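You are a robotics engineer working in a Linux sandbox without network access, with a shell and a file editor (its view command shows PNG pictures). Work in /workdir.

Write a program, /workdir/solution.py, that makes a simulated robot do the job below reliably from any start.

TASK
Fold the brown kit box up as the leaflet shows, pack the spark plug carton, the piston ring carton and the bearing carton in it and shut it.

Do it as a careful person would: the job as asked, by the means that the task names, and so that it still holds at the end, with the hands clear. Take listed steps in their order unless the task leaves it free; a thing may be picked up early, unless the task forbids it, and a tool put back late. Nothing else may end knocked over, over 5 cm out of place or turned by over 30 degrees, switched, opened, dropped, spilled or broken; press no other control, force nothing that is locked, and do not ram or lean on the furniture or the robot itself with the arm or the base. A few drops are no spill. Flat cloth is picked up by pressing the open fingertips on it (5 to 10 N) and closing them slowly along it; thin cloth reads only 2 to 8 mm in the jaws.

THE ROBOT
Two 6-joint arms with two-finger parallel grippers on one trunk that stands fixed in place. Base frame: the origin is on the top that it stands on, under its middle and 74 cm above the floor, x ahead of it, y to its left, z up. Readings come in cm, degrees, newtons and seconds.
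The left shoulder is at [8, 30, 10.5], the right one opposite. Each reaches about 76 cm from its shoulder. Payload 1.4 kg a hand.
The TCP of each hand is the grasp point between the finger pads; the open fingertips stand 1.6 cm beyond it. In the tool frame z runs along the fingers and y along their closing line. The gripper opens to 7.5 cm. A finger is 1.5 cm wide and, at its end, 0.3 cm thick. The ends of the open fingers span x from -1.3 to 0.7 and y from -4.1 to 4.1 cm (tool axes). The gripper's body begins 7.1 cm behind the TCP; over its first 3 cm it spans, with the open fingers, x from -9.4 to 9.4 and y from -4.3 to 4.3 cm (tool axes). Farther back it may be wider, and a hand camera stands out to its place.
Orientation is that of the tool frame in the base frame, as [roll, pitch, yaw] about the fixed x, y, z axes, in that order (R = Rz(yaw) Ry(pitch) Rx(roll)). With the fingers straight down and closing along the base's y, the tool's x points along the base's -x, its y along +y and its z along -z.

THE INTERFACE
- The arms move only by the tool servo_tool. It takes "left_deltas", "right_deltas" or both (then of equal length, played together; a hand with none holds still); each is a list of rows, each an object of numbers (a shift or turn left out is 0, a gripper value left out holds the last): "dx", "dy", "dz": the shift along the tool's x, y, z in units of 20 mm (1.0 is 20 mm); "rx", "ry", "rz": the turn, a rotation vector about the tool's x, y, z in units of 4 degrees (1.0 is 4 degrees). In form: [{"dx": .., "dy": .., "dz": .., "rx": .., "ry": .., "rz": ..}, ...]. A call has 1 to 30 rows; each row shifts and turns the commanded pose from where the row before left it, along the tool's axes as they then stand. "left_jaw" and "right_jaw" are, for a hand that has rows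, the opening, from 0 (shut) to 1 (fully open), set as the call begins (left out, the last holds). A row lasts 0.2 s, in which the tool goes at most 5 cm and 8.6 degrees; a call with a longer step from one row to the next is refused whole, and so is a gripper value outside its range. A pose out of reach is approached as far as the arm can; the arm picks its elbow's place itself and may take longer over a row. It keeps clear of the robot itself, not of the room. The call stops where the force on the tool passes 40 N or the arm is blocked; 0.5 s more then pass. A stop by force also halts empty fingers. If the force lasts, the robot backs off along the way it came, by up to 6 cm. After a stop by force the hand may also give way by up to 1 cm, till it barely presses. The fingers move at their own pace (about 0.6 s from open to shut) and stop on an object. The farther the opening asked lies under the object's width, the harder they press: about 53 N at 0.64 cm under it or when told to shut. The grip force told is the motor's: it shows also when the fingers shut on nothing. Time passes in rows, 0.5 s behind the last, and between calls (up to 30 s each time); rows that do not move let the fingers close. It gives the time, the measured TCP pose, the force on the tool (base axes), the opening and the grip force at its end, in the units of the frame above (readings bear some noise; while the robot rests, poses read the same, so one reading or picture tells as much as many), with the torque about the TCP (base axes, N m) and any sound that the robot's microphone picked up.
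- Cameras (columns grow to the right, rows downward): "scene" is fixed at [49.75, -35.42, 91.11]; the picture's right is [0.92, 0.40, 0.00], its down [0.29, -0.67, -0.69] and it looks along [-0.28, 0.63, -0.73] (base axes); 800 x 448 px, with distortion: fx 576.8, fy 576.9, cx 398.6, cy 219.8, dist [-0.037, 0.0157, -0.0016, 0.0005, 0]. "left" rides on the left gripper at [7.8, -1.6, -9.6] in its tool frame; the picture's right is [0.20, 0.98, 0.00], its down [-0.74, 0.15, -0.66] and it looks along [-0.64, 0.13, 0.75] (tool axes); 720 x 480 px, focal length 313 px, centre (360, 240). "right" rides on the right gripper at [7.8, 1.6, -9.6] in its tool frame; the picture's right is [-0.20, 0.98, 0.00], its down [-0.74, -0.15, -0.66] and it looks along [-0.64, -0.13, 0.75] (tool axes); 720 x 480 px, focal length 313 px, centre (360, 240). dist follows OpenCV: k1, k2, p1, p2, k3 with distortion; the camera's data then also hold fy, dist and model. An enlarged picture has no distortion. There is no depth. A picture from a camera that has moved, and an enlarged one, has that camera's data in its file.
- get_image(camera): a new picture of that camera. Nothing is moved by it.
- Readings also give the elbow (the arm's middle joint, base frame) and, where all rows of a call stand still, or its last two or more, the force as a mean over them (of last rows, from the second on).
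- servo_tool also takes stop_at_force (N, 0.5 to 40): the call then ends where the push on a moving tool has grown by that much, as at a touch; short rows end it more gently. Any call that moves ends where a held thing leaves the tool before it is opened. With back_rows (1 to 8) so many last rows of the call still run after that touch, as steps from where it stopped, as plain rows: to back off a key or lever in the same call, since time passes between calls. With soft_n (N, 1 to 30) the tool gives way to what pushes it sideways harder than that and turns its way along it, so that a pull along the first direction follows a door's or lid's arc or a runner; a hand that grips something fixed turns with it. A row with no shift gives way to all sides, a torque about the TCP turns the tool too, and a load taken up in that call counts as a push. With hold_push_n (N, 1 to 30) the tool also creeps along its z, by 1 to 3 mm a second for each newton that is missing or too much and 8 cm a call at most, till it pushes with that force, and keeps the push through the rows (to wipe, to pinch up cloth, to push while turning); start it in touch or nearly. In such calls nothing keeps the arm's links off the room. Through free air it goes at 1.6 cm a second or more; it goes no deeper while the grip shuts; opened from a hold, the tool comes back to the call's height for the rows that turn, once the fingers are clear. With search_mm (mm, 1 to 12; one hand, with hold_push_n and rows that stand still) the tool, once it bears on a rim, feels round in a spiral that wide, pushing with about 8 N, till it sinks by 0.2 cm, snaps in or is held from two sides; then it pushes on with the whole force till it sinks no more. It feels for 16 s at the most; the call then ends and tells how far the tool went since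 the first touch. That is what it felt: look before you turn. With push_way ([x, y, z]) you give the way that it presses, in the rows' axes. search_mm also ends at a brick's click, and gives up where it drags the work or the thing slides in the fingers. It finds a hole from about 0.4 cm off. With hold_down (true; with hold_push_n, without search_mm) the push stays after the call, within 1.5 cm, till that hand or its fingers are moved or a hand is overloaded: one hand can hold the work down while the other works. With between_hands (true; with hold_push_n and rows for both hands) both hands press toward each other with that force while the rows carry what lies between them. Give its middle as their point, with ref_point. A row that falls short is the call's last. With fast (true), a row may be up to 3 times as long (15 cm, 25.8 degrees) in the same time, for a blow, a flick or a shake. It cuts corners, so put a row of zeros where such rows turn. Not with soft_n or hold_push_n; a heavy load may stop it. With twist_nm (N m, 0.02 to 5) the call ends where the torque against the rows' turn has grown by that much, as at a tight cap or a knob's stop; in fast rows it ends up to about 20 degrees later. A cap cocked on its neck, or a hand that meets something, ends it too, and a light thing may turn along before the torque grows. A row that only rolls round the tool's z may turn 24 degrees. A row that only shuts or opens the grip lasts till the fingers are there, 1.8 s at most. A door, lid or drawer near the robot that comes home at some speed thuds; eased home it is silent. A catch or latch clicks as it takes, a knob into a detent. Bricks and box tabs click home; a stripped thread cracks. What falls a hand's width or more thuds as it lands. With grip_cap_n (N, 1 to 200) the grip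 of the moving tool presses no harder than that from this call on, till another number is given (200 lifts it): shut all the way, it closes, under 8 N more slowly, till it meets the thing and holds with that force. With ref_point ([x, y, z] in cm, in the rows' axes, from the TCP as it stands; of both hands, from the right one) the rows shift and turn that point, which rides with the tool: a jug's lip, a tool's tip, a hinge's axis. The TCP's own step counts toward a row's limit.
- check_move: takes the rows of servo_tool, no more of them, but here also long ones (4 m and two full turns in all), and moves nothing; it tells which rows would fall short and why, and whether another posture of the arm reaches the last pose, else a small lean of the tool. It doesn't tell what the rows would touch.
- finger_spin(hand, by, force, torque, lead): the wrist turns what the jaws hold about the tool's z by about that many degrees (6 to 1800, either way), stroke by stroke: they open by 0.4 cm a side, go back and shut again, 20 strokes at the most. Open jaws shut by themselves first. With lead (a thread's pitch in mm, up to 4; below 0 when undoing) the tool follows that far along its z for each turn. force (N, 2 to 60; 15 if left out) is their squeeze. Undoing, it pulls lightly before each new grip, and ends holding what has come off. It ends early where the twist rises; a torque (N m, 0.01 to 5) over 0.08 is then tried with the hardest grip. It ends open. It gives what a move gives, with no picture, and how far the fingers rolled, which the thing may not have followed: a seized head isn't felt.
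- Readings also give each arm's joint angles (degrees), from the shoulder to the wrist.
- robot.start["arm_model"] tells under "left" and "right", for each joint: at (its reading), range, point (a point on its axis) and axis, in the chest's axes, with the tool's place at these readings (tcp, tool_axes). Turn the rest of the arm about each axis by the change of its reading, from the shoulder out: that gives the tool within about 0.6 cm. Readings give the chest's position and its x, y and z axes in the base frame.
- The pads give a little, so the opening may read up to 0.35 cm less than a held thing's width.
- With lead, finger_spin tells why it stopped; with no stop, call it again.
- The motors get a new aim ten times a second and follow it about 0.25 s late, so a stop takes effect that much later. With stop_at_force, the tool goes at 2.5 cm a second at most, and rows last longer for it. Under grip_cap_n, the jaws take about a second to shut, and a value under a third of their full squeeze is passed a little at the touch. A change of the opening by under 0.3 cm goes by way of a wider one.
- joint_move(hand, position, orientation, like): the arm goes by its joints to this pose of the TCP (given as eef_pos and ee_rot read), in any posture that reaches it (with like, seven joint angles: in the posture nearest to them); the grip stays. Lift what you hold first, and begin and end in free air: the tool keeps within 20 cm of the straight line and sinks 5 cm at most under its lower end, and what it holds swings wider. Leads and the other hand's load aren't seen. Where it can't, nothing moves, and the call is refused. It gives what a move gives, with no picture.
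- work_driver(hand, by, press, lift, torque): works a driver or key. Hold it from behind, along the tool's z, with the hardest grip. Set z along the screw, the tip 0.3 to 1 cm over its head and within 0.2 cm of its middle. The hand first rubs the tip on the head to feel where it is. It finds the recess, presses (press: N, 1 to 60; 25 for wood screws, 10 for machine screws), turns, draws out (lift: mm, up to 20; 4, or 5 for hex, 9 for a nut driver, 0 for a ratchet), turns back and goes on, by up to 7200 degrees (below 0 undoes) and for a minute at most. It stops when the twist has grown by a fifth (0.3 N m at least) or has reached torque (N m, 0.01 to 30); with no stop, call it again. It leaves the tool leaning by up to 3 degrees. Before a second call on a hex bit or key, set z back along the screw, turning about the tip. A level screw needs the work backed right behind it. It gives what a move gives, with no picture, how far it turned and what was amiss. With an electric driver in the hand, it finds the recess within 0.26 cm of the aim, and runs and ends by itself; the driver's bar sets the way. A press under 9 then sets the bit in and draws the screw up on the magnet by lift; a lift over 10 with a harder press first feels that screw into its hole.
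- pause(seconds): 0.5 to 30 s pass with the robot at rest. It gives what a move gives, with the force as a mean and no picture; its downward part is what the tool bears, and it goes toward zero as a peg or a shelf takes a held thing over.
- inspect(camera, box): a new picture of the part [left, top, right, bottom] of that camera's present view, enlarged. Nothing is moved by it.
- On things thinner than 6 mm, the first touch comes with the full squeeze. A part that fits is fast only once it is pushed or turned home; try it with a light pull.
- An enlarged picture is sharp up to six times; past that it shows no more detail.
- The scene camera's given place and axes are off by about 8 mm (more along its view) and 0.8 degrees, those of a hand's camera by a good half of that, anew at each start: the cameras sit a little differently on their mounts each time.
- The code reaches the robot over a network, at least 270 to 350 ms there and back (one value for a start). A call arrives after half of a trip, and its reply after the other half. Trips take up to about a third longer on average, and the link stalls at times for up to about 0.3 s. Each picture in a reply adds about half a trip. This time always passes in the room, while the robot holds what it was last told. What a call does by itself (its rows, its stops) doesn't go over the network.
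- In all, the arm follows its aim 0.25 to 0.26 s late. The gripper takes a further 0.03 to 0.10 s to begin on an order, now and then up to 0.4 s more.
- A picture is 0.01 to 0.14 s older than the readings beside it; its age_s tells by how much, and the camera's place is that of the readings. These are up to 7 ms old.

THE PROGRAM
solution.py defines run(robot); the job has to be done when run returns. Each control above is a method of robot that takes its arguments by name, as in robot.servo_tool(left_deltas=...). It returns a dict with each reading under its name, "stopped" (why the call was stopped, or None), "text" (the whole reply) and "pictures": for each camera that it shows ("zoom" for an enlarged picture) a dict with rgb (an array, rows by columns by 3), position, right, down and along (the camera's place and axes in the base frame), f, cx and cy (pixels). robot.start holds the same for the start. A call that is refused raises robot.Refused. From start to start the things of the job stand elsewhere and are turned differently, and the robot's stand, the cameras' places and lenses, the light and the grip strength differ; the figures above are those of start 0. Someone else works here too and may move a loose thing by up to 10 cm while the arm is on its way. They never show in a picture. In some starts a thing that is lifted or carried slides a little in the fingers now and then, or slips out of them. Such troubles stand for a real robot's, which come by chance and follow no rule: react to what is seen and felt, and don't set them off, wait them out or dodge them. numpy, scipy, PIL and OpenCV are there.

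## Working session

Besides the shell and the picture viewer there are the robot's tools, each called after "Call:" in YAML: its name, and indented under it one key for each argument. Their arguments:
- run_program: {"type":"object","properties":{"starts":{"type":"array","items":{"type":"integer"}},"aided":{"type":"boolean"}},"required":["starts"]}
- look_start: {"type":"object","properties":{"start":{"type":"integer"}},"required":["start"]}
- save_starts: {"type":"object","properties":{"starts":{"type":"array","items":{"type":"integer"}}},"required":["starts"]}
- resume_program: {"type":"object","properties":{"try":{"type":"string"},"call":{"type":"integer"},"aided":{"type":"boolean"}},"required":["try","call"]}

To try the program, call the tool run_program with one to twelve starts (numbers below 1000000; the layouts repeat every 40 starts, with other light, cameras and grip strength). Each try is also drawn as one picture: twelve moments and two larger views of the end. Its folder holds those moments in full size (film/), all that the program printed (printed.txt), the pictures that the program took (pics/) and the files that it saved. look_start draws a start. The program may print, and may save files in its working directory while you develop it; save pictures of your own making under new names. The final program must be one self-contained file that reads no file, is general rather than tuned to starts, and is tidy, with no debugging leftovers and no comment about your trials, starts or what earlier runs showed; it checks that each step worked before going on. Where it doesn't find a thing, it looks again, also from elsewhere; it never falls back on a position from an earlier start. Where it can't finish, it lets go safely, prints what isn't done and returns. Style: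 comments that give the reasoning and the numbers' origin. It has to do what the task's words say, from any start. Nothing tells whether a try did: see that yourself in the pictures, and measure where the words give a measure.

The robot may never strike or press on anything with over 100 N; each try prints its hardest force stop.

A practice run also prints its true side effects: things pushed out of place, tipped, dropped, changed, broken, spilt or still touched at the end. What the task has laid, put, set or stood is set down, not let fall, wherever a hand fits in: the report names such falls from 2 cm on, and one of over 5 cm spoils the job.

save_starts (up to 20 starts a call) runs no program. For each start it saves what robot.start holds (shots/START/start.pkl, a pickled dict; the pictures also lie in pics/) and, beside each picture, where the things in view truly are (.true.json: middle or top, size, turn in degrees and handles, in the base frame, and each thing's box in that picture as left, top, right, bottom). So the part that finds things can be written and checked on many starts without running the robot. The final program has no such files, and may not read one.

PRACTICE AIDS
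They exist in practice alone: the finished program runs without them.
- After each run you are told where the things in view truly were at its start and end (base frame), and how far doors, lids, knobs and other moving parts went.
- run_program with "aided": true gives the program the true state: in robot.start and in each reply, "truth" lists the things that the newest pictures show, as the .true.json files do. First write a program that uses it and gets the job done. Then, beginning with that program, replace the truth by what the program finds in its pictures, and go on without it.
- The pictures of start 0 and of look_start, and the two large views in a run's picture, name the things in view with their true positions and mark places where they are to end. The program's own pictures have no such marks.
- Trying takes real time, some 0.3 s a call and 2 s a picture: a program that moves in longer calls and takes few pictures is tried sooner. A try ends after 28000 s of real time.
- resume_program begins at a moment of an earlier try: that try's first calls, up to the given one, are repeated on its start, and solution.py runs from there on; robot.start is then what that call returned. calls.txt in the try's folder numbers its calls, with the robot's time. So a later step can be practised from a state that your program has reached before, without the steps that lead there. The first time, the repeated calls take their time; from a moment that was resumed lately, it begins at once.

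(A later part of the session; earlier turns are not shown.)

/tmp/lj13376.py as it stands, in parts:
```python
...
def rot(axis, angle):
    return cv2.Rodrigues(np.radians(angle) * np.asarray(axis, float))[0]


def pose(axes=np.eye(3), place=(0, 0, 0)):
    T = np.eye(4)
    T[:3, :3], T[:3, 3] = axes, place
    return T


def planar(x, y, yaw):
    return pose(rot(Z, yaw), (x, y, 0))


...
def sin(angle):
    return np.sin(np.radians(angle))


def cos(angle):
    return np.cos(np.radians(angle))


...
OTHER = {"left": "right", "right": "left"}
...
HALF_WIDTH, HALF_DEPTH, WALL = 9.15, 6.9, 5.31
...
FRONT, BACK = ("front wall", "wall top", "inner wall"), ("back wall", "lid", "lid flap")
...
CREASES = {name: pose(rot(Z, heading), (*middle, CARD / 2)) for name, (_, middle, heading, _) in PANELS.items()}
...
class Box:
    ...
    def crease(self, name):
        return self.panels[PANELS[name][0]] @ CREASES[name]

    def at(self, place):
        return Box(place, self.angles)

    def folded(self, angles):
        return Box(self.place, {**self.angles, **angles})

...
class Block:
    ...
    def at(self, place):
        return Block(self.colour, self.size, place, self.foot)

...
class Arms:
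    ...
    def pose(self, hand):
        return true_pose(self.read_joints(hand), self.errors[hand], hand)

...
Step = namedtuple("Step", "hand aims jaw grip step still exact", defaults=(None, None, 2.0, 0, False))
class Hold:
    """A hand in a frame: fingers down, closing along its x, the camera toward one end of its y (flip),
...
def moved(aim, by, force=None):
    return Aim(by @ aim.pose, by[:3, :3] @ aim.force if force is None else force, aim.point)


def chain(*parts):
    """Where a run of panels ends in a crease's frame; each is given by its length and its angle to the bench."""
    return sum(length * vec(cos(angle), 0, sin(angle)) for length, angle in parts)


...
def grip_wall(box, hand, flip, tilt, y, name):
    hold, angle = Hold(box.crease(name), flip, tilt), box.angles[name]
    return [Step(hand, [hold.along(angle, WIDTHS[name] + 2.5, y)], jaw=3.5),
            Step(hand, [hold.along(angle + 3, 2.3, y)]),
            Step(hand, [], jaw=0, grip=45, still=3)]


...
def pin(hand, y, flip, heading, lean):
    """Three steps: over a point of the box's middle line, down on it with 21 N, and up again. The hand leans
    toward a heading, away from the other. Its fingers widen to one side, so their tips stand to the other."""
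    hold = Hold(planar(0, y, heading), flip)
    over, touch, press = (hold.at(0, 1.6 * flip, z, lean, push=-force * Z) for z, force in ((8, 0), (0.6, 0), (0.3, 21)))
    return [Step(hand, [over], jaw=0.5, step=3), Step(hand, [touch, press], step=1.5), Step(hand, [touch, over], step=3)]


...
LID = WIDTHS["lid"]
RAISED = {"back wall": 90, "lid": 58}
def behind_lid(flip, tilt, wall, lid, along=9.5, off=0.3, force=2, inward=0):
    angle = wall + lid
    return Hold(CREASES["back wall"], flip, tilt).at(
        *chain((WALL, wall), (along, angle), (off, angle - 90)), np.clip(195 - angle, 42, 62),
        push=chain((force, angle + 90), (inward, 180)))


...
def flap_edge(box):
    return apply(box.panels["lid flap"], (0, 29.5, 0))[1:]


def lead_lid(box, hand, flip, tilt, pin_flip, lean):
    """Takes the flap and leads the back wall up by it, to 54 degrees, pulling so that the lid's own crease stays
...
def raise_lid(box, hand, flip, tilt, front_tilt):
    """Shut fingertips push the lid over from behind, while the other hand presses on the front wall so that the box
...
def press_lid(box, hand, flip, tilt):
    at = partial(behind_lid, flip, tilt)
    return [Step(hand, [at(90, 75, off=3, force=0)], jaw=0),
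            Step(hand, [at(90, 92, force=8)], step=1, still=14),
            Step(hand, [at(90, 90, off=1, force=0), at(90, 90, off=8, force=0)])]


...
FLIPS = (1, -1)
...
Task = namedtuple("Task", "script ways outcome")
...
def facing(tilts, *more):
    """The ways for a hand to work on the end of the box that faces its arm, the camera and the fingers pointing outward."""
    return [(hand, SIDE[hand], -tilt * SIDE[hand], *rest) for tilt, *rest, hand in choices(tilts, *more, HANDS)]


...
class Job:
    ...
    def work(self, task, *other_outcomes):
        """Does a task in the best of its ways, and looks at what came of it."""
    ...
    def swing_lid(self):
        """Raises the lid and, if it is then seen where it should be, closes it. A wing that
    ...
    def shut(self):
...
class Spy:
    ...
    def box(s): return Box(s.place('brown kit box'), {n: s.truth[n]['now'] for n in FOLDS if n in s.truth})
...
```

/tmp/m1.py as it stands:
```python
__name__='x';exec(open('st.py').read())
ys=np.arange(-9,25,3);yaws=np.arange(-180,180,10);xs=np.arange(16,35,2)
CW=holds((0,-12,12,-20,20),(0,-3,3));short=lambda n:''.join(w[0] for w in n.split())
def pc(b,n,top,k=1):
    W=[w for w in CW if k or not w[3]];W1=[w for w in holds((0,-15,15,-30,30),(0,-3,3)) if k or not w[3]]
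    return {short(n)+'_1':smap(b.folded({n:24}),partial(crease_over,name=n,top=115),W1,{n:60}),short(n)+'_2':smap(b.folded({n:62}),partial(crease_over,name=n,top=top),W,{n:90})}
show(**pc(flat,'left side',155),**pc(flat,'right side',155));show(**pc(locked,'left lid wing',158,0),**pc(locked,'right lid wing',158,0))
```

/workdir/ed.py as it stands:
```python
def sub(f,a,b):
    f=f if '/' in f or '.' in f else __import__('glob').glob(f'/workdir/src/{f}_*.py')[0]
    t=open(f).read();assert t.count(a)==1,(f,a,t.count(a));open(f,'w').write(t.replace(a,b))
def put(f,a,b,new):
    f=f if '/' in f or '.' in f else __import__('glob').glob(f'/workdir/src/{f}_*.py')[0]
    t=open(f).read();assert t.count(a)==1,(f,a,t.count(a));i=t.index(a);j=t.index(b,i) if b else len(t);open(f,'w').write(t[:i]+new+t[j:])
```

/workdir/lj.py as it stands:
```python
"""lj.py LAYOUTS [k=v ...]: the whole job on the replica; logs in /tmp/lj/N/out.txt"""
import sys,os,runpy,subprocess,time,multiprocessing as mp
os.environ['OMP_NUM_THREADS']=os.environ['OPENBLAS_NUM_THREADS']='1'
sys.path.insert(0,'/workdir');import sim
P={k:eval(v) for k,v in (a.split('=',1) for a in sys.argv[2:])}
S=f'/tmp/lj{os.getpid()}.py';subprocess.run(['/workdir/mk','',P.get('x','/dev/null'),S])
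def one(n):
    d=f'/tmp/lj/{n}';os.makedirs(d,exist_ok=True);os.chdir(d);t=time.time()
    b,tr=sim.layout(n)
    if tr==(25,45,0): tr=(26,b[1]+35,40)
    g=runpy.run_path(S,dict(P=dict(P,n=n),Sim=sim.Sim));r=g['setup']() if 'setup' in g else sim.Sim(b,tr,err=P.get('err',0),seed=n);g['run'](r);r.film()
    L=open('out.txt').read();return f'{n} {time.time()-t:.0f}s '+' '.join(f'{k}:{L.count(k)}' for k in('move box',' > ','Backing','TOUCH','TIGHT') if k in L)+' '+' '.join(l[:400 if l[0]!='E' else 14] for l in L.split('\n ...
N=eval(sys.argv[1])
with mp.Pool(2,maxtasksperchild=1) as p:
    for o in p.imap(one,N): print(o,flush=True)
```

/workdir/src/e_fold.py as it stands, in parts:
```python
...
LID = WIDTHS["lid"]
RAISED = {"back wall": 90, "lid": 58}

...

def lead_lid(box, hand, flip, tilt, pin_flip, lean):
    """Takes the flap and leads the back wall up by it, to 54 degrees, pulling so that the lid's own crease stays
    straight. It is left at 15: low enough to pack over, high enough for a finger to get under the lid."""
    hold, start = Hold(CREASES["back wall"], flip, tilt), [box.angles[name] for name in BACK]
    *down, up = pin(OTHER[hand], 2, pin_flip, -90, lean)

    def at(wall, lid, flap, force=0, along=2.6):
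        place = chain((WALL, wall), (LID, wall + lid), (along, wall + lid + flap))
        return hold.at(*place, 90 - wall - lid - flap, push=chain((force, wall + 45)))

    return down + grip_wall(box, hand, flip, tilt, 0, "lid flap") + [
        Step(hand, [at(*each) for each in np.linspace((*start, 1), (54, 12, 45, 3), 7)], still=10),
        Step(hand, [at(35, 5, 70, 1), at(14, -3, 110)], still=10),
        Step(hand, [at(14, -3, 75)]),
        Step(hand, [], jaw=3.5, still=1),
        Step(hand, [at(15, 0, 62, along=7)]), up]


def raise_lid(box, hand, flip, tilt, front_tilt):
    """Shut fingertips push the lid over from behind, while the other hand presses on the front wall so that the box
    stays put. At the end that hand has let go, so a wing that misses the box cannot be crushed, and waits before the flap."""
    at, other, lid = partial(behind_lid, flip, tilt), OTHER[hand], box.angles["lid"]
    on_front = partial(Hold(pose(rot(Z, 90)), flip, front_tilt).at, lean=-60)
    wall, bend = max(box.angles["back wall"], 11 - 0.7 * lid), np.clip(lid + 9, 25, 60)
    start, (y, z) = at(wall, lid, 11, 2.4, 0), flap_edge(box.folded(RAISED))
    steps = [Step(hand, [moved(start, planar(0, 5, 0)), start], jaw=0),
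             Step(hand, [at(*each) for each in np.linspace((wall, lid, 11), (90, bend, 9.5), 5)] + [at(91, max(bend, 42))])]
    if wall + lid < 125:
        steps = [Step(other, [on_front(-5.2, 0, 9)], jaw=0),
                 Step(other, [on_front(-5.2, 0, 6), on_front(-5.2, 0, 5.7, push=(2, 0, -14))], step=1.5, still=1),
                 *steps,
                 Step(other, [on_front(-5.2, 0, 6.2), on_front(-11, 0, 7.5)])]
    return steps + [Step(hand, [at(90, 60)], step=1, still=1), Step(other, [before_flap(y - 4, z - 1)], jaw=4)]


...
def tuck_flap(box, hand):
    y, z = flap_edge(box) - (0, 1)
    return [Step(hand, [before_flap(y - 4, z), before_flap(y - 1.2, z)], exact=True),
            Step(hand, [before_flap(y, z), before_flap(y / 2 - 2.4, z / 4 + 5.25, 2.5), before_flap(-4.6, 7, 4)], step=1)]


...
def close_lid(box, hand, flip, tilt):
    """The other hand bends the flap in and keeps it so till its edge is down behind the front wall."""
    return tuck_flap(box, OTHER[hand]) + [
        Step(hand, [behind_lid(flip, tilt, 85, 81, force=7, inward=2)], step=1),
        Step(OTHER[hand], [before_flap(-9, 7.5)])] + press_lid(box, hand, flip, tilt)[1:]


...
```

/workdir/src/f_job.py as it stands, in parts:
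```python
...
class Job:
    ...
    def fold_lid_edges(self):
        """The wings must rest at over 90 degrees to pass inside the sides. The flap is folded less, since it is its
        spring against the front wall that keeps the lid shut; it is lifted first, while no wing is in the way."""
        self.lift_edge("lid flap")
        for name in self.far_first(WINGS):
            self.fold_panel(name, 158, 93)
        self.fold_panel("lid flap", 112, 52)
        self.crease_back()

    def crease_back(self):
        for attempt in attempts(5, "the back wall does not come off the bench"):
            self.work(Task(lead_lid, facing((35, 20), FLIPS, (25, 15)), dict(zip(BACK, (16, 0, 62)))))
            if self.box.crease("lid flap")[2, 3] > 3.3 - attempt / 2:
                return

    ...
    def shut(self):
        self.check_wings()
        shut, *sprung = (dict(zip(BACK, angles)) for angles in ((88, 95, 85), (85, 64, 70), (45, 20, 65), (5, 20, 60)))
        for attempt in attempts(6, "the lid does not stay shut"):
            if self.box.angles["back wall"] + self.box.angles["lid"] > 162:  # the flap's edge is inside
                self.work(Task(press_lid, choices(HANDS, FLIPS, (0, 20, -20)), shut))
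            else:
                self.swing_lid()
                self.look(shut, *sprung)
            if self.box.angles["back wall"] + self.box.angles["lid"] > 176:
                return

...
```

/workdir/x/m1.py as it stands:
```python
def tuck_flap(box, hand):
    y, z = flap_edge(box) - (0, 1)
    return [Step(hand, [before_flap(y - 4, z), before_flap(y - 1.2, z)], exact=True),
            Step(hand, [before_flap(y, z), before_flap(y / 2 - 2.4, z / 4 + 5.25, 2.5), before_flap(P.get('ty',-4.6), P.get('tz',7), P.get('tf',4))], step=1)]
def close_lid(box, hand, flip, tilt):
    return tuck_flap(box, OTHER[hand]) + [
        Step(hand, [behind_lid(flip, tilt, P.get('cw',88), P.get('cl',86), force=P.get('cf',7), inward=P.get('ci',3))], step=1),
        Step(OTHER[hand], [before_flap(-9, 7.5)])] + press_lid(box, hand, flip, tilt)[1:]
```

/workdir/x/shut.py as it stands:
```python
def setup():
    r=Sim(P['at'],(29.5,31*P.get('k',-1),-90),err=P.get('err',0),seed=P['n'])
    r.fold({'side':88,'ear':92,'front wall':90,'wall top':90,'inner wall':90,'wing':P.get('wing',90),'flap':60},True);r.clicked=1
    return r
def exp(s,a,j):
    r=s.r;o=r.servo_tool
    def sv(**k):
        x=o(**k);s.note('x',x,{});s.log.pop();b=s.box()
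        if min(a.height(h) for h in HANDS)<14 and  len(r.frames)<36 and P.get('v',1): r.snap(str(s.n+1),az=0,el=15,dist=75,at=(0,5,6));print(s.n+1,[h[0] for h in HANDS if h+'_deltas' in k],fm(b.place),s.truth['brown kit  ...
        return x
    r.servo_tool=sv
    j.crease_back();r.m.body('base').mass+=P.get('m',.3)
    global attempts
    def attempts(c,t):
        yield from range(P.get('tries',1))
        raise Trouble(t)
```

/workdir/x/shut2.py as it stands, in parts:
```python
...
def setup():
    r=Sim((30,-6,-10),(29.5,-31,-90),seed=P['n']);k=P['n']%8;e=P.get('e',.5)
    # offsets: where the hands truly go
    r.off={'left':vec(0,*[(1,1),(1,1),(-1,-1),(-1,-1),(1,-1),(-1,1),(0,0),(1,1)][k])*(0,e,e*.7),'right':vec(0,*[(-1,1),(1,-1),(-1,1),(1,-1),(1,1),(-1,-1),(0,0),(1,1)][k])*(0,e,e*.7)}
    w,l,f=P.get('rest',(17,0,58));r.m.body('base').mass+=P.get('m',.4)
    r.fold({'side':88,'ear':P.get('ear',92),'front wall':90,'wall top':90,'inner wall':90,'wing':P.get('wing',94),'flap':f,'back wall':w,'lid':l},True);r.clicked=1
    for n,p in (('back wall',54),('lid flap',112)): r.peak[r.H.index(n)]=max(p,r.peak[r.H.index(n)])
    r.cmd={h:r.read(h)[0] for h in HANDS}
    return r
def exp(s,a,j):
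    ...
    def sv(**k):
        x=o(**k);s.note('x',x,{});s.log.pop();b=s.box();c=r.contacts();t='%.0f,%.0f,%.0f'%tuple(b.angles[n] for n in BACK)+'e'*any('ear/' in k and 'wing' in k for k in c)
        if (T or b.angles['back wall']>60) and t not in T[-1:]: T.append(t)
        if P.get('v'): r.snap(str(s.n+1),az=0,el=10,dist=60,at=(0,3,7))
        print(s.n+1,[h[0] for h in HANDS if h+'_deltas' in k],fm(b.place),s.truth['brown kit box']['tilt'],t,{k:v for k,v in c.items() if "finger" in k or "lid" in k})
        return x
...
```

View /workdir/v/a.png

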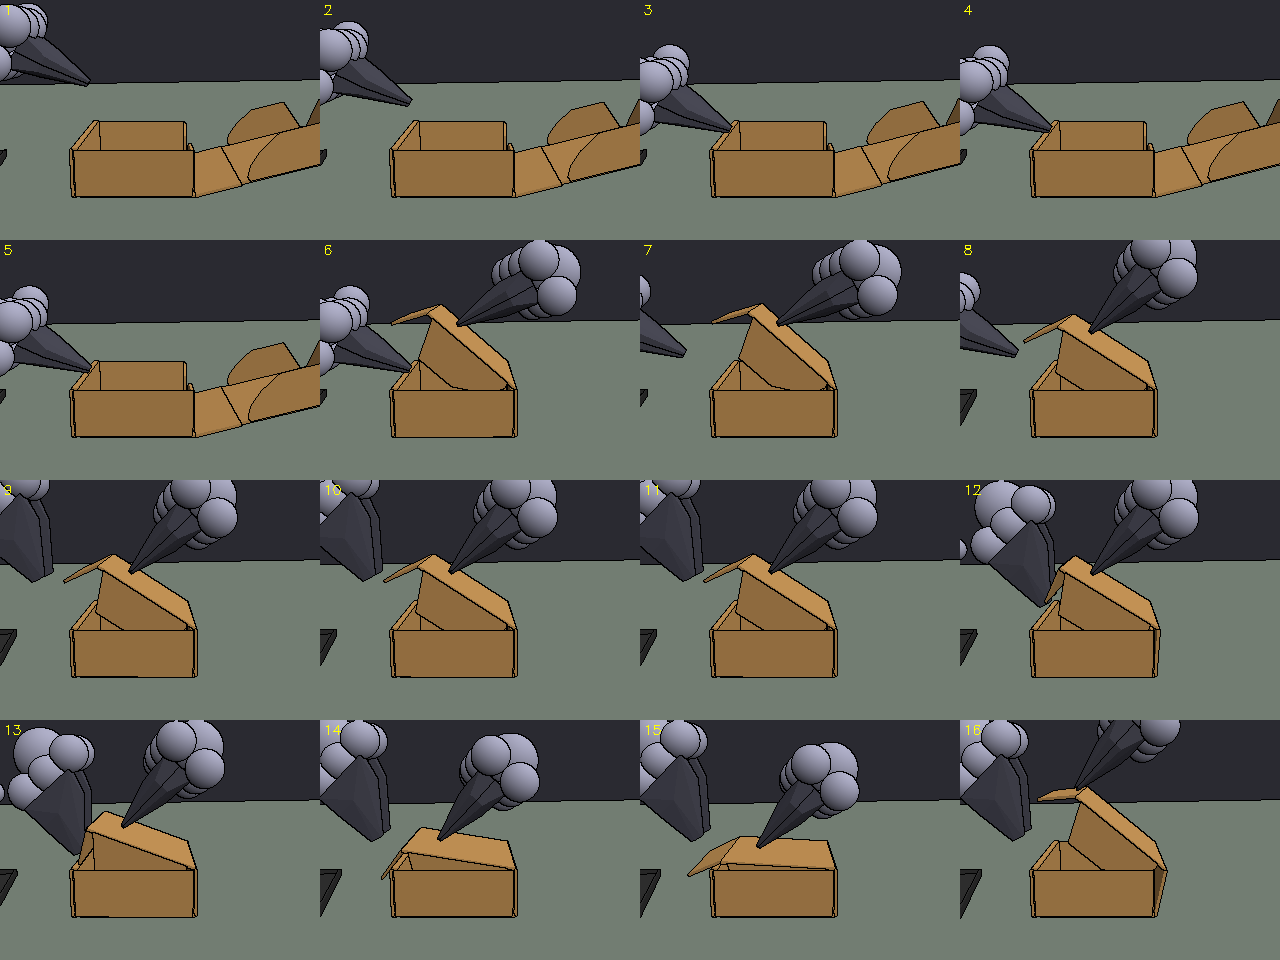

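```bash
cd /workdir && cat >> x/m1.py <<'E'
def before_flap(y, z, force=0):
    t=P.get('t',45)
    return Hold(np.eye(4), -1, t).at(0, y - .1-1.2*cos(t), z +.1- 1.2*sin(t), push=force * Y)
if P.get('two'):
  def close_lid(box, hand, flip, tilt):
    return tuck_flap(box, OTHER[hand]) + [
        Step(hand, [behind_lid(flip, tilt, 88, P['two'], force=5, inward=3)], step=1),
        Step(OTHER[hand], [before_flap(-4.6, P.get('tz',7),P.get('tf2',7))], step=1),
        Step(hand, [behind_lid(flip, tilt, P.get('cw',88), P.get('cl',86), force=P.get('cf',7), inward=P.get('ci',3))], step=1),
        Step(OTHER[hand], [before_flap(-9, 7.5)])] + press_lid(box, hand, flip, tilt)[1:]
E
cat > sw.sh <<'E'
#!/bin/bash
# sw.sh exp 'common' variant...
x=$1; c=$2; shift 2
for v in "$@"; do echo "-- $v"; python3 lj.py "${N:-range(200,208)}" first=8 x="'x/$x.py'" mod="'m1.py'" $c $v | sed 's/ [0-9]*s *RES//; s/90,[345][0-9],5[78] //g'; done
E
chmod +x sw.sh; ./sw.sh shut2 e=.8 "tf=6.5" "tf=6.5 t=56" "two=66 t=56" "two=66 t=56 tf=5 tf2=8"
```

```text
-- tf=6.5
200 OK  84,61,95 85,80,93e 86,83,93e 87,94,85e 88,94,85e y0.8
201 OK  81,66,115e 84,76,113e 85,80,93e 87,95,84e 88,95,84e y0.5
202 BAD 88,60,99 91,70,99 90,70,98 86,70,66 y-3.7
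203 OK  90,58,101 90,76,106 90,90,89 90,92,87 89,93,86 y-1.8
204 OK  85,65,117 84,79,106e 86,88,90e 87,95,83e 87,95,84e y-0.3
205 BAD 87,58,95 90,75,109 89,84,94 89,88,91 89,85,93 y-0.8
206 OK  85,63,108 86,77,109e 86,85,92e 87,96,83e 87,95,84e y-1.2
207 OK  81,65,117e 84,77,109e 85,82,93e 87,96,83e 87,95,84e y0.7
-- tf=6.5 t=56
200 BAD 86,57,86 90,56,90 86,82,40e 87,88,35e 75,60,42 y-0.7
201 OK  81,66,110e 87,74,123 85,80,93e 87,95,84e 88,94,84e y0.5
202 BAD 88,60,97 90,78,104 90,85,94 90,89,90 90,84,95 y-2.0
203 BAD 90,58,95 91,58,95 90,60,93 87,47,62 y-4.5
204 OK  85,65,115 90,71,120 86,85,92e 87,96,83e 87,95,84 y-0.4
205 BAD 89,56,77 90,54,79 86,80,15 87,92,-8 86,87,13e y-1.2
206 OK  86,61,103 90,73,120 86,84,92e 87,95,83e 87,95,84 y-1.2
207 OK  81,65,114e 85,78,115e 85,81,93e 87,95,84e 88,95,84e y0.6
-- two=66 t=56
200 BAD 86,59,83 86,60,83 86,60,84 90,56,89 86,84,38e 87,89,33e 75,60,40 y-0.6
201 OK  81,66,108e 82,68,108e 82,68,109 85,78,120e 85,80,93e 87,95,83e 88,95,84e y0.5
202 BAD 88,62,93 90,61,96 90,78,102 90,86,94 90,89,90 89,85,93 y-1.9
203 BAD 90,59,93 91,58,94 90,58,94 91,58,94 90,60,92 87,47,62 y-4.5
204 BAD 84,68,109 85,68,110 86,66,114 90,70,120 87,83,93 88,86,92 86,85,92e y-0.7
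205 BAD 89,56,74 90,54,76 90,55,76 90,78,14 88,87,1 77,62,17e y-1.2
206 OK  84,64,99 90,58,106 90,59,107 90,73,119 86,84,92e 87,95,83e 87,95,84 y-1.2
207 OK  81,66,111e 82,68,111e 82,68,112e 85,78,114e 85,81,93e 87,95,83e 88,95,84e y0.7
-- two=66 t=56 tf=5 tf2=8
200 BAD 86,58,84 86,59,84 86,59,85 90,56,90 86,84,37e 87,89,32e 75,60,38 y-0.6
201 OK  81,66,109e 82,68,109e 82,68,110 85,77,121 85,80,93e 87,95,83e 88,94,84e y0.6
202 BAD 88,61,95 90,60,98 90,76,108 90,85,94 89,90,90 89,85,94 y-2.0
203 BAD 90,59,94 91,58,94 90,58,94 91,58,94 90,60,93 87,47,62 y-4.6
204 BAD 84,66,112 86,67,113 87,64,117 89,73,119 87,83,93 89,85,94 87,83,94 y-0.6
205 BAD 90,56,75 90,54,76 90,55,76 90,78,14 88,87,2 77,61,18e y-1.3
206 OK  85,63,100 90,59,107 90,59,108 90,72,120 86,84,92e 87,96,83e 87,95,84 y-1.2
207 OK  81,65,112e 82,68,112e 82,68,114e 85,77,118 86,82,93e 87,95,84e 88,94,84e y0.7
```

```bash
cd /workdir && N="[202,205]" ./sw.sh shut2 e=.8 "tf=6.5"; for n in 202 205; do sed -n 11,16p /tmp/lj/$n/out.txt | cut -c1-290; done;  N="[203]" ./sw.sh shut2 e=.8 "tf=6.5 t=56 v=1"; sed -n 11,16p /tmp/lj/203/out.txt | cut -c1-290
```

```text
-- tf=6.5
202 BAD 88,60,99 91,70,99 90,70,98 86,70,66 y-3.7
205 BAD 87,58,95 90,75,109 89,84,94 89,88,91 89,85,93 y-0.8
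11 ['r'] [30,-7.4,-10] 0 88,60,99 {'left finger1/lid': 8.1, 'lid flap/right finger1': 2.3, 'lid flap/right finger-1': 3.1}
12 ['l'] [30.2,-7.6,-10] 0 91,70,99 {'inner wall/lid flap': 14.4, 'left finger1/lid': 23.7, 'lid flap/right finger1': 8.8, 'lid flap/right finger-1': 1.1}
13 ['r'] [30.5,-9.6,-11] 0 90,70,98 {'lid flap/wall top': 2.7, 'inner wall/lid flap': 8.3, 'left finger1/lid': 13.4}
14 ['l'] [30.5,-9.7,-12] 0 90,70,98 {'lid flap/wall top': 3.4, 'inner wall/lid flap': 13.5, 'left finger1/lid': 20.5}
15 ['l'] [30.5,-9.7,-12] 0 86,70,66 {'lid flap/right finger-1': 0.9}
RES BAD 90,58,58 88,60,99 91,70,99 90,70,98 86,70,66 y-3.7
11 ['r'] [30.1,-6.9,-10] 0 90,55,58 {'left finger1/lid': 2.0}
12 ['r'] [30.1,-6.8,-9] 0 87,58,95 {'right finger-1/wall top': 4.8, 'left finger1/lid': 7.2, 'lid flap/right finger1': 4.4, 'lid flap/right finger-1': 1.0}
13 ['l'] [30.2,-6.7,-9] 0 90,75,109 {'left back ear/lid': 12.4, 'right finger1/wall top': 1.9, 'right finger-1/wall top': 5.1, 'left finger1/lid': 13.6, 'lid flap/right finger1': 5.3, 'lid flap/right finger-1': 3.1}
14 ['r'] [30.2,-6.8,-9] 0 89,84,94 {'left back ear/lid': 80.4, 'lid/right back ear': 3.8, 'inner wall/lid flap': 2.6, 'left finger1/lid': 5.8}
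15 ['l'] [30.2,-6.8,-9] 0 89,88,91 {'left back ear/lid': 205.6, 'lid/right back ear': 14.1, 'inner wall/lid flap': 2.3, 'left finger1/lid': 8.9}
16 ['l'] [30.2,-6.8,-9] 0 89,85,93 {'left back ear/lid': 51.8, 'lid/right back ear': 4.7, 'inner wall/lid flap': 2.9}
-- tf=6.5 t=56 v=1
203 BAD 90,58,95 91,58,95 90,60,93 87,47,62 y-4.5
11 ['r'] [30,-7.4,-10] 0 90,58,58 {'left finger1/lid': 2.4}
12 ['r'] [30,-7.4,-10] 0 90,58,58 {'left finger1/lid': 2.4}
13 ['r'] [30.8,-6.3,-11] 0 90,58,95 {'right finger-1/wall top': 10.1, 'left finger1/lid': 10.9, 'lid flap/right finger1': 5.5, 'lid flap/right finger-1': 1.7}
14 ['l'] [31,-6.5,-12] 0 91,58,95 {'right finger1/wall top': 14.5, 'right finger-1/wall top': 19.0, 'left finger1/lid': 40.3, 'lid flap/right finger1': 12.3, 'lid flap/right finger-1': 8.6}
15 ['r'] [31.4,-10.6,-16] 0 90,60,93 {'right finger-1/wall top': 6.9, 'left finger1/lid': 16.0, 'lid flap/right finger-1': 9.2}
16 ['l'] [31.4,-10.6,-16] 0 90,60,93 {'right finger-1/wall top': 12.5, 'left finger1/lid': 25.2, 'lid flap/right finger-1': 13.6}
```

```bash
cd /workdir && python3 - <<'E'
from ed import *
put('e','def lead_lid(','def raise_lid(','''def lay_lid(box, hand, flip, tilt, via=None):
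    """Takes the flap and leads the back wall by it to 15 degrees, with the lid straight on: low enough to pack over,
    high enough for a finger to get under. There the flap, which has opened on the way, is folded again."""
    hold, start = Hold(CREASES["back wall"], flip, tilt), (*(box.angles[name] for name in BACK), 0)

    def at(wall, lid, flap, pull=0, along=2.6):
        place = chain((WALL, wall), (LID, wall + lid), (along, wall + lid + flap))
        return hold.at(*place, 90 - wall - lid - flap, push=chain((pull, wall + 45)))

    def lead(*ends):
        return Step(hand, [at(*each) for each in np.linspace(*ends, 7)], still=10)

    return grip_wall(box, hand, flip, tilt, 0, "lid flap") + ([lead(start, via)] if via else []) + [
        lead(via or start, (14, -3, 108, 0)),
        Step(hand, [at(14, -3, 75)]),
        Step(hand, [], jaw=3.5, still=1),
        Step(hand, [at(15, 0, 62, along=7)])]


def crease_back(box, hand, flip, tilt, pin_flip, lean):
    """Folds the back wall to 54 degrees by the flap, with a pull that spares the lid's own crease."""
    *down, up = pin(OTHER[hand], 2, pin_flip, -90, lean)
    return down + lay_lid(box, hand, flip, tilt, via=(54, 12, 45, 3)) + [up]


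''')
sub('e','85, 81, force=7, inward=2)','87, 85, force=7, inward=2.5)')
sub('e','before_flap(-4.6, 7, 4)','before_flap(-4.6, 7, 4.5)')
sub('f','Task(lead_lid, facing((35, 20), FLIPS, (25, 15)), dict(zip(BACK, (16, 0, 62))))','Task(crease_back, facing((35, 20), FLIPS, (25, 15)), LAID)')
sub('e','''RAISED = {"back wall": 90, "lid": 58}''','''LAID, RAISED = dict(zip(BACK, (16, 0, 62))), dict(zip(BACK, (90, 58)))''')
sub('f','''            else:
                self.swing_lid()''','''            elif self.box.angles["back wall"] < 75 and self.box.angles["lid"] > 22:  # the wings would land on the ears
                self.work(Task(lay_lid, facing((35, 20, 45)), LAID))
            else:
                self.swing_lid()''')
sub('f','(45, 20, 65), (5, 20, 60)))\n        for attempt in attempts(6','(45, 20, 65), (45, 42, 45), (5, 20, 60)))\n        for attempt in attempts(8')
sub('f','self.crease_back()','self.lift_back()')
sub('f','def crease_back(self)','def lift_back(self)')
sub('x/shut.py','j.crease_back();','P.get("rest") or j.lift_back();')
sub('x/shut.py',"'flap':60}","**dict(zip(('back wall','lid','flap'),P.get('rest',(0,0,60))))}")
E
echo > x/m1.py; N="[206,200,203,205]" ./sw.sh shut2 e=.4 "rest=(44,10,58)" "rest=(44,22,58)" "rest=(5,22,58)"; python3 lj.py [101,102] first=8 last=8 x="'x/shut.py'" at="(29,-9,-6)" wing=95 err=.2 tries=2 rest="(42,40,40)" m=.4; cut -c1-170 /tmp/lj/101/out.txt
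```

```text
-- rest=(44,10,58)
206 OK  85,65,104 86,80,106 86,85,92e 87,96,83e 87,95,84 y-0.6
200 OK  84,65,101 85,80,94e 86,85,92e 87,95,83e 87,95,84 y0.0
203 BAD 88,62,97 90,77,103 90,84,95 89,89,90 89,85,94 y-0.2
205 OK  85,65,99 85,80,105e 86,83,92e 87,96,83e 87,95,84e y-0.5
-- rest=(44,22,58)
206 OK  84,52,58 85,66,102 85,80,104e 86,84,92e 87,95,83e 87,95,84 y0.1
200 OK  83,51,58 82,67,98e 86,81,93e 86,84,92e 87,96,83e 87,95,84e y0.4
203 BAD 90,62,58 90,63,95 91,69,96 90,69,95 90,70,90 89,72,65 y-1.1
205 BAD 85,52,58 86,65,91 90,69,97 90,69,96 90,69,95 85,53,62 y-0.5
-- rest=(5,22,58)
206 BAD 60,64,58e 61,64,58e y-5.9
200 BAD 58,66,58e 60,65,58e y-5.3
203 BAD 62,63,58e 63,63,58e y-6.1
205 BAD 62,63,58e 64,63,58e y-5.6
101 37s move box:1  > :2 TOUCH:4 TROUBLE the lid does not stay shut END clock 92 l
102 38s move box:1  > :2 TOUCH:4 TROUBLE the lid does not stay shut END clock 92 l
== 8 shut the lid call 13 clock 19
14 ['r'] [29.1,-9,-6] 0 [41, 39, 40] {}
15 ['l'] [29.1,-9,-6] 0 [41, 39, 40] {}
16 look [29.1,-9,-6] llw=95
18 look [29.1,-9,-6] rlw=95
18 move box to [26,-4,-20]
22 ['r'] [29.1,-9,-6] 0 [31, 40, 44] {}
  ! 22 ["ARM TOUCH {('left lid wing', 'right6'): 2.0, ('lid flap', 'right4'): 2.7}"]
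23 ['r'] [29.9,-8.9,-6] 0 [34, 37, 42] {'left side/right finger1': 40.9, 'left side/right finger-1': 39.8}
  ! 23 ["ARM TOUCH {('lid flap', 'right4'): 0.2}"]
24 ['r'] [26.2,-3.3,-20] 2 [35, 35, 40] {'left side/right finger1': 14.4, 'left side/right finger-1': 37.2}
  ! 24 ["ARM TOUCH {('lid flap', 'right4'): 0.2}"]
25 ['r'] [26.2,-3.3,-21] 0 [35, 35, 40] {}
  ! 25 ["ARM TOUCH {('lid flap', 'right4'): 0.1}"]
26 ['r'] [26.2,-3.3,-21] 0 [35, 35, 40] {}
26 to [26,-4,-20]
27 ['l'] [26.2,-3.3,-21] 0 [35, 35, 40] {}
28 ['r'] [26.2,-3.3,-21] 0 [35, 35, 40] {}
29 look [26.2,-3.3,-21]
29 > lay_lid  left 1 -35 room 3.6
36 ['l'] [27.3,-2.3,-20] 0 [0, 31, 55] {'left finger1/lid flap': 42.3, 'left finger-1/lid flap': 41.6}
37 ['l'] [27.2,-2.2,-20] 0 [3, 32, 46] {}
38 ['l'] [27.3,-1.9,-20] 0 [10, 31, 37] {}
39 ['r'] [27.3,-1.9,-20] 0 [10, 32, 38] {}
40 ['l'] [27.3,-1.9,-20] 0 [10, 34, 38] {}
41 look [27.3,-1.9,-20] bw=10 lid=34 lf=38
41 > lay_lid  left 1 -20 room 4.7
45 ['l'] [27.4,-1.6,-20] 0 [8, 39, 38] {'left finger1/lid flap': 25.2, 'left finger-1/lid flap': 35.5}
46 ['l'] [27.3,-1.7,-20] 0 [0, 29, 92] {'left finger-1/lid': 25.2, 'left finger1/lid flap': 58.3, 'left finger-1/lid flap': 33.6}
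47 ['l'] [27.8,-0.8,-19] 0 [0, 30, 56] {'left finger-1/lid': 53.4, 'left finger1/lid flap': 71.5, 'left finger-1/lid flap': 10.2}
48 ['l'] [27.8,-0.7,-19] 0 [3, 31, 47] {}
49 ['l'] [27.9,-0.5,-19] 0 [10, 30, 38] {}
50 ['l'] [27.9,-0.5,-19] 0 [10, 34, 39] {}
51 look [27.9,-0.5,-19] bw=10 lid=34 lf=39
TROUBLE the lid does not stay shut
END clock 92 lfe=90 lbe=90 ls=91 llw=94 rfe=91 rbe=91 rs=88 rlw=95 iw=90 wt=90 fw=90 lf=39 lid=34 bw=10
```

```bash
cd /workdir && python3 - <<'E'
from ed import *
put('e','def lay_lid(','def crease_back(','''def lay_lid(box, hand, flip, tilt, via=(0, 0, 62, -2)):
    """Takes the flap and leads the back wall by it to 15 degrees, with the lid straight on: low enough to pack over,
    high enough for a finger to get under. There the flap, which has opened meanwhile, is folded again.
    The way goes via three angles and a pull; by way of the bench, a lid that has sprung back bent comes straight."""
    hold, start = Hold(CREASES["back wall"], flip, tilt), (*(box.angles[name] for name in BACK), 0)

    def at(wall, lid, flap, pull=0, along=2.6):
        place = chain((WALL, wall), (LID, wall + lid), (along, wall + lid + flap))
        return hold.at(*place, 90 - wall - lid - flap, push=chain((pull, wall + 45)))

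    return grip_wall(box, hand, flip, tilt, 0, "lid flap") + [
        *(Step(hand, [at(*each) for each in np.linspace(*ends, 7)], still=10) for ends in ((start, via), (via, (14, -3, 108, 0)))),
        Step(hand, [at(14, -3, 75)]),
        Step(hand, [], jaw=3.5, still=1),
        Step(hand, [at(15, 0, 62, along=7)])]


''')
sub('f','self.box.angles["lid"] > 22:','self.box.angles["lid"] > 16:')
E
python3 lj.py [101,102] first=8 last=8 x="'x/shut.py'" at="(27,-4,-18)" wing=95 err=.2 tries=2 rest="(42,40,40)" m=.4; cut -c1-170 /tmp/lj/101/out.txt; grep bw= /tmp/lj/102/out.txt
```

```text
101 44s move box:1  > :2 TOUCH:4 TROUBLE the lid does not stay shut END clock 97 l
102 45s move box:1  > :2 TOUCH:4 TROUBLE the lid does not stay shut END clock 103 
== 8 shut the lid call 13 clock 19
14 ['r'] [26.2,-4.8,-10] 0 [44, 44, 40] {}
15 ['l'] [26.2,-4.8,-10] 0 [44, 44, 40] {}
16 look [26.2,-4.8,-10] llw=95
18 look [26.2,-4.8,-10] rlw=95
18 move box to [24,-4,-28]
21 ['l'] [26.2,-4.8,-10] 0 [41, 45, 40] {'left lid wing/left6': 0.7}
  ! 21 ["ARM TOUCH {('left lid wing', 'left6'): 1.0}"]
22 ['l'] [26.6,-5.2,-11] 0 [41, 43, 40] {'left finger1/left side': 59.2, 'left finger-1/left side': 30.8}
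  ! 22 ["ARM TOUCH {('left lid wing', 'left6'): 0.9}"]
23 ['l'] [24,-3.3,-28] 2 [39, 41, 40] {'left finger1/left side': 49.7, 'left finger-1/left side': 49.9}
24 ['l'] [24,-3.4,-28] 0 [40, 41, 40] {'left lid wing/left6': 0.5}
  ! 24 ["ARM TOUCH {('left lid wing', 'left6'): 0.5}"]
25 ['l'] [24,-3.4,-28] 0 [40, 41, 40] {}
  ! 25 ["ARM TOUCH {('left lid wing', 'left6'): 0.5}"]
25 to [24,-4,-28]
26 ['r'] [24,-3.4,-28] 0 [40, 41, 40] {}
27 ['l'] [24,-3.4,-28] 0 [40, 41, 40] {}
28 look [24,-3.4,-28]
28 > lay_lid  left 1 -45 room 5.7
34 ['l'] [23.6,-3.6,-29] 0 [0, 28, 92] {'left finger-1/lid': 14.0, 'left finger1/lid flap': 43.1, 'left finger-1/lid flap': 51.5}
35 ['l'] [24.4,-2.8,-28] 0 [6, 20, 60] {'left finger-1/lid': 3.7, 'left finger1/lid flap': 41.7, 'left finger-1/lid flap': 42.8}
36 ['l'] [24.4,-2.8,-28] 0 [6, 21, 46] {}
37 ['l'] [24.4,-2.8,-28] 0 [6, 21, 46] {}
38 ['r'] [24.4,-2.8,-28] 0 [6, 21, 46] {}
39 ['l'] [24.4,-2.8,-28] 0 [6, 21, 46] {}
40 look [24.4,-2.8,-28] bw=6 lid=21 lf=46
40 > lay_lid  left 1 -35 room 8.7
42 ['l'] [24.4,-2.8,-28] 0 [6, 21, 46] {}
43 ['l'] [24.4,-2.8,-28] 0 [6, 21, 46] {}
44 ['l'] [24.4,-2.7,-28] 0 [8, 21, 48] {'left finger1/lid flap': 37.4, 'left finger-1/lid flap': 23.4}
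45 ['l'] [23.9,-2.5,-27] 0 [0, 8, 52] {'left finger-1/lid': 7.4, 'left finger1/lid flap': 41.5, 'left finger-1/lid flap': 43.4}
46 ['l'] [23.8,-2.9,-28] 0 [0, 29, 91] {'left finger-1/lid': 36.2, 'left finger1/lid flap': 50.7, 'left finger-1/lid flap': 76.1}
47 ['l'] [24.6,-2,-27] 0 [6, 20, 60] {'left finger1/lid flap': 39.7, 'left finger-1/lid flap': 39.1}
48 ['l'] [24.6,-1.9,-28] 0 [6, 20, 46] {}
49 ['l'] [24.6,-1.9,-28] 0 [6, 20, 46] {}
50 ['l'] [24.6,-1.9,-28] 0 [6, 20, 46] {}
51 look [24.6,-1.9,-28] bw=6 lid=20 lf=46
TROUBLE the lid does not stay shut
END clock 97 lfe=90 lbe=90 ls=91 llw=101 rfe=91 rbe=91 rs=88 rlw=95 iw=90 wt=90 fw=90 lf=46 lid=20 bw=6
41 look [24.8,-2.1,-27] bw=6 lid=22 lf=46
52 look [25.7,-0.6,-27] bw=7 lid=20 lf=46
END clock 103 lfe=90 lbe=90 ls=91 llw=101 rfe=91 rbe=91 rs=88 rlw=95 iw=90 wt=90 fw=90 lf=46 lid=20 bw=7
```

```bash
cd /workdir && python3 - <<'E'
from ed import *
put('e','def lay_lid(','def raise_lid(','''def lead_lid(box, hand, flip, tilt, *stops):
    """Takes the flap and leads the back wall, the lid and the flap through sets of angles, each with a pull. It leaves
    the lid straight at 15 degrees: low enough to pack over, high enough for a finger to get under."""
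    hold, start = Hold(CREASES["back wall"], flip, tilt), (*(box.angles[name] for name in BACK), 0)

    def at(wall, lid, flap, pull=0, along=2.6):
        place = chain((WALL, wall), (LID, wall + lid), (along, wall + lid + flap))
        return hold.at(*place, 90 - wall - lid - flap, push=chain((pull, wall + 45)))

    return grip_wall(box, hand, flip, tilt, 0, "lid flap") + [
        *(Step(hand, [at(*each) for each in np.linspace(*ends, 7)], still=10) for ends in zip((start, *stops), stops)),
        Step(hand, [at(14, -3, 72)]),
        Step(hand, [], jaw=3.5, still=1),
        Step(hand, [at(15, 0, 62, along=7)])]


def crease_back(box, hand, flip, tilt, pin_flip, lean):
    """Folds the back wall to 54 degrees, with a pull that spares the lid's own crease. The wrist cannot
    follow so far, so the flap opens a little and is folded again afterwards."""
    *down, up = pin(OTHER[hand], 2, pin_flip, -90, lean)
    return down + lead_lid(box, hand, flip, tilt, (54, 12, 45, 3), (14, -3, 108, 0)) + [up]


def straighten_lid(box, hand, flip, tilt):
    """Lays a lid that has sprung back bent flat on the bench, and folds its flap afresh."""
    return lead_lid(box, hand, flip, tilt, (0, 0, 112, -4), (0, 0, 65, -2))


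''')
sub('f','Task(lay_lid,','Task(straighten_lid,')
E
python3 lj.py [101,102] first=8 last=8 x="'x/shut.py'" at="(24,-4,-28)" wing=95 err=.2 tries=2 rest="(42,40,40)" m=.4; cut -c1-170 /tmp/lj/101/out.txt | sed -n '/> straighten/,$p'; grep bw= /tmp/lj/102/out.txt
```

```text
101 43s move box:1  > :2 TOUCH:2 TROUBLE the lid does not stay shut END clock 101 
102 42s move box:1  > :2 TOUCH:2 TROUBLE the lid does not stay shut END clock 101 
29 > straighten_lid  left 1 -45 room 5.7
35 ['l'] [23.2,-4,-29] 0 [0, 8, 54] {'left finger-1/lid': 4.9, 'left finger1/lid flap': 38.3, 'left finger-1/lid flap': 40.6}
36 ['l'] [23.3,-3.9,-29] 0 [7, 17, 57] {'left finger-1/lid': 8.8, 'left finger1/lid flap': 44.2, 'left finger-1/lid flap': 48.6}
37 ['l'] [23.4,-3.8,-29] 0 [7, 17, 53] {}
38 ['l'] [23.4,-3.8,-29] 0 [8, 17, 53] {}
39 ['r'] [23.4,-3.8,-29] 0 [8, 17, 53] {}
40 ['l'] [23.4,-3.8,-29] 0 [8, 17, 53] {}
41 look [23.4,-3.8,-29] bw=8 lid=17 lf=53
41 > straighten_lid  left 1 -35 room 8.1
43 ['l'] [23.4,-3.8,-29] 0 [8, 17, 53] {}
44 ['l'] [23.4,-3.8,-29] 0 [8, 17, 53] {}
45 ['l'] [23.7,-3.7,-29] 0 [8, 20, 54] {'left finger1/lid flap': 25.6, 'left finger-1/lid flap': 45.0}
46 ['l'] [21,-5.9,-31] 0 [0, 5, 103] {'left finger-1/lid': 44.9, 'left finger1/lid flap': 19.3, 'left finger-1/lid flap': 76.4}
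47 ['l'] [22.5,-3.6,-29] 0 [0, 8, 55] {'left finger1/lid flap': 42.0, 'left finger-1/lid flap': 42.0}
48 ['l'] [22.6,-3.5,-29] 0 [8, 16, 57] {'left finger-1/lid': 27.3, 'left finger1/lid flap': 49.3, 'left finger-1/lid flap': 8.3}
49 ['l'] [22.7,-3.3,-29] 0 [8, 16, 54] {}
50 ['l'] [22.7,-3.3,-29] 0 [8, 16, 54] {}
51 ['l'] [22.7,-3.3,-29] 0 [8, 16, 54] {}
52 look [22.7,-3.3,-29] bw=8 lid=16 lf=54
TROUBLE the lid does not stay shut
END clock 101 lfe=90 lbe=90 ls=91 llw=101 rfe=91 rbe=91 rs=88 rlw=95 iw=90 wt=90 fw=90 lf=54 lid=16 bw=9
41 look [23.7,-2.4,-29] bw=7 lid=18 lf=53
52 look [23.2,-1.3,-29] bw=9 lid=15 lf=55
END clock 101 lfe=90 lbe=90 ls=91 llw=101 rfe=91 rbe=91 rs=88 rlw=95 iw=90 wt=90 fw=90 lf=55 lid=15 bw=9
```

```bash
cd /workdir && python3 - <<'E'
from ed import *
sub('x/shut2.py',"(('back wall',54),","(('back wall',P.get('pk',54)),('lid',P.get('pk',0)),")
sub('x/shut2.py',"b.angles['back wall']>60","b.angles['back wall']>50")
E
cat > x/m1.py <<'E'
def behind_lid(flip, tilt, wall, lid, along=P.get('al',9.5), off=0.3, force=2, inward=0, out=0):
    angle = wall + lid
    return Hold(CREASES["back wall"], flip, tilt).at(
        *chain((WALL, wall), (along, angle), (off, angle - 90)), np.clip(195 - angle, 42, 62),
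        push=chain((force, angle + 90), (inward, 180), (out, angle)))
def raise_lid(box, hand, flip, tilt, front_tilt):
    at, other, lid = partial(behind_lid, flip, tilt), OTHER[hand], box.angles["lid"]
    on_front = partial(Hold(pose(rot(Z, 90)), flip, front_tilt).at, lean=-60)
    wall, bend = max(box.angles["back wall"], 11 - 0.7 * lid), np.clip(lid + 9, 25, 60)
    start, (y, z) = at(wall, lid, P.get('a0',11), 2.4, 0), flap_edge(box.folded(RAISED));o=P.get('o',0)
    steps = [Step(hand, [moved(start, planar(0, 5, 0)), start], jaw=0),
             Step(hand, [at(*each,out=o*min(1,i/2)) for i,each in enumerate(np.linspace((wall, lid, P.get('a0',11)), (90, bend, P.get('al',9.5)), 5))] + [at(91, max(bend, 42),out=o/2)])]
    if wall + lid < 125:
        steps = [Step(other, [on_front(-5.2, 0, 9)], jaw=0),
                 Step(other, [on_front(-5.2, 0, 6), on_front(-5.2, 0, 5.7, push=(2, 0, -14))], step=1.5, still=1),
                 *steps,
                 Step(other, [on_front(-5.2, 0, 6.2), on_front(-11, 0, 7.5)])]
    return steps + [Step(hand, [at(90, 60)], step=1, still=1), Step(other, [before_flap(y - 4, z - 1)], jaw=4)]
E
N="[206,200]" ./sw.sh shut2 "e=.4 pk=90" "rest=(8,16,55)" "rest=(8,16,55) o=2" "rest=(8,16,55) a0=9.5 o=2" "rest=(40,38,45) a0=4" "rest=(40,38,45) a0=4 al=7 o=1" "rest=(40,28,45) a0=5 al=8"
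```

```text
-- rest=(8,16,55)
206 BAD 65,62,55e 66,62,55e y-5.0
200 BAD 65,63,55e 66,63,55e y-4.3
-- rest=(8,16,55) o=2
206 BAD 68,61,55e 69,61,55e y-4.0
200 BAD 68,61,55e 69,62,55e y-3.4
-- rest=(8,16,55) a0=9.5 o=2
206 BAD 72,59,55e 73,60,55e 73,60,72e 73,60,114e 73,60,66e 73,60,67e 69,55,60 y-9.1
200 BAD 71,60,55e 73,60,84e 74,60,60e 68,55,59 y-8.4
-- rest=(40,38,45) a0=4
206 BAD 80,64,45 83,70,45e 83,70,89e 86,74,91 84,76,87e 84,77,80e 86,77,51 y-1.1
200 BAD 79,63,45 82,69,45e 82,69,90e 86,75,91 84,76,88e 84,76,83e 76,61,49 y-0.9
-- rest=(40,38,45) a0=4 al=7 o=1
206 BAD 80,64,45 83,70,45e 83,70,91e 86,75,93 84,76,91e 84,76,91 84,76,91e y-0.2
200 BAD 79,62,45e 82,68,45e 82,68,92e 83,69,91 85,83,41e 86,88,36e 74,59,42e y-0.1
-- rest=(40,28,45) a0=5 al=8
206 BAD 83,57,45 86,66,45 83,70,92e 88,76,97 88,80,96 89,85,94 88,82,95 y0.2
200 OK  82,55,45 84,65,45 82,68,92e 85,80,93e 85,82,93e 87,94,85e 87,93,86e y0.1
```

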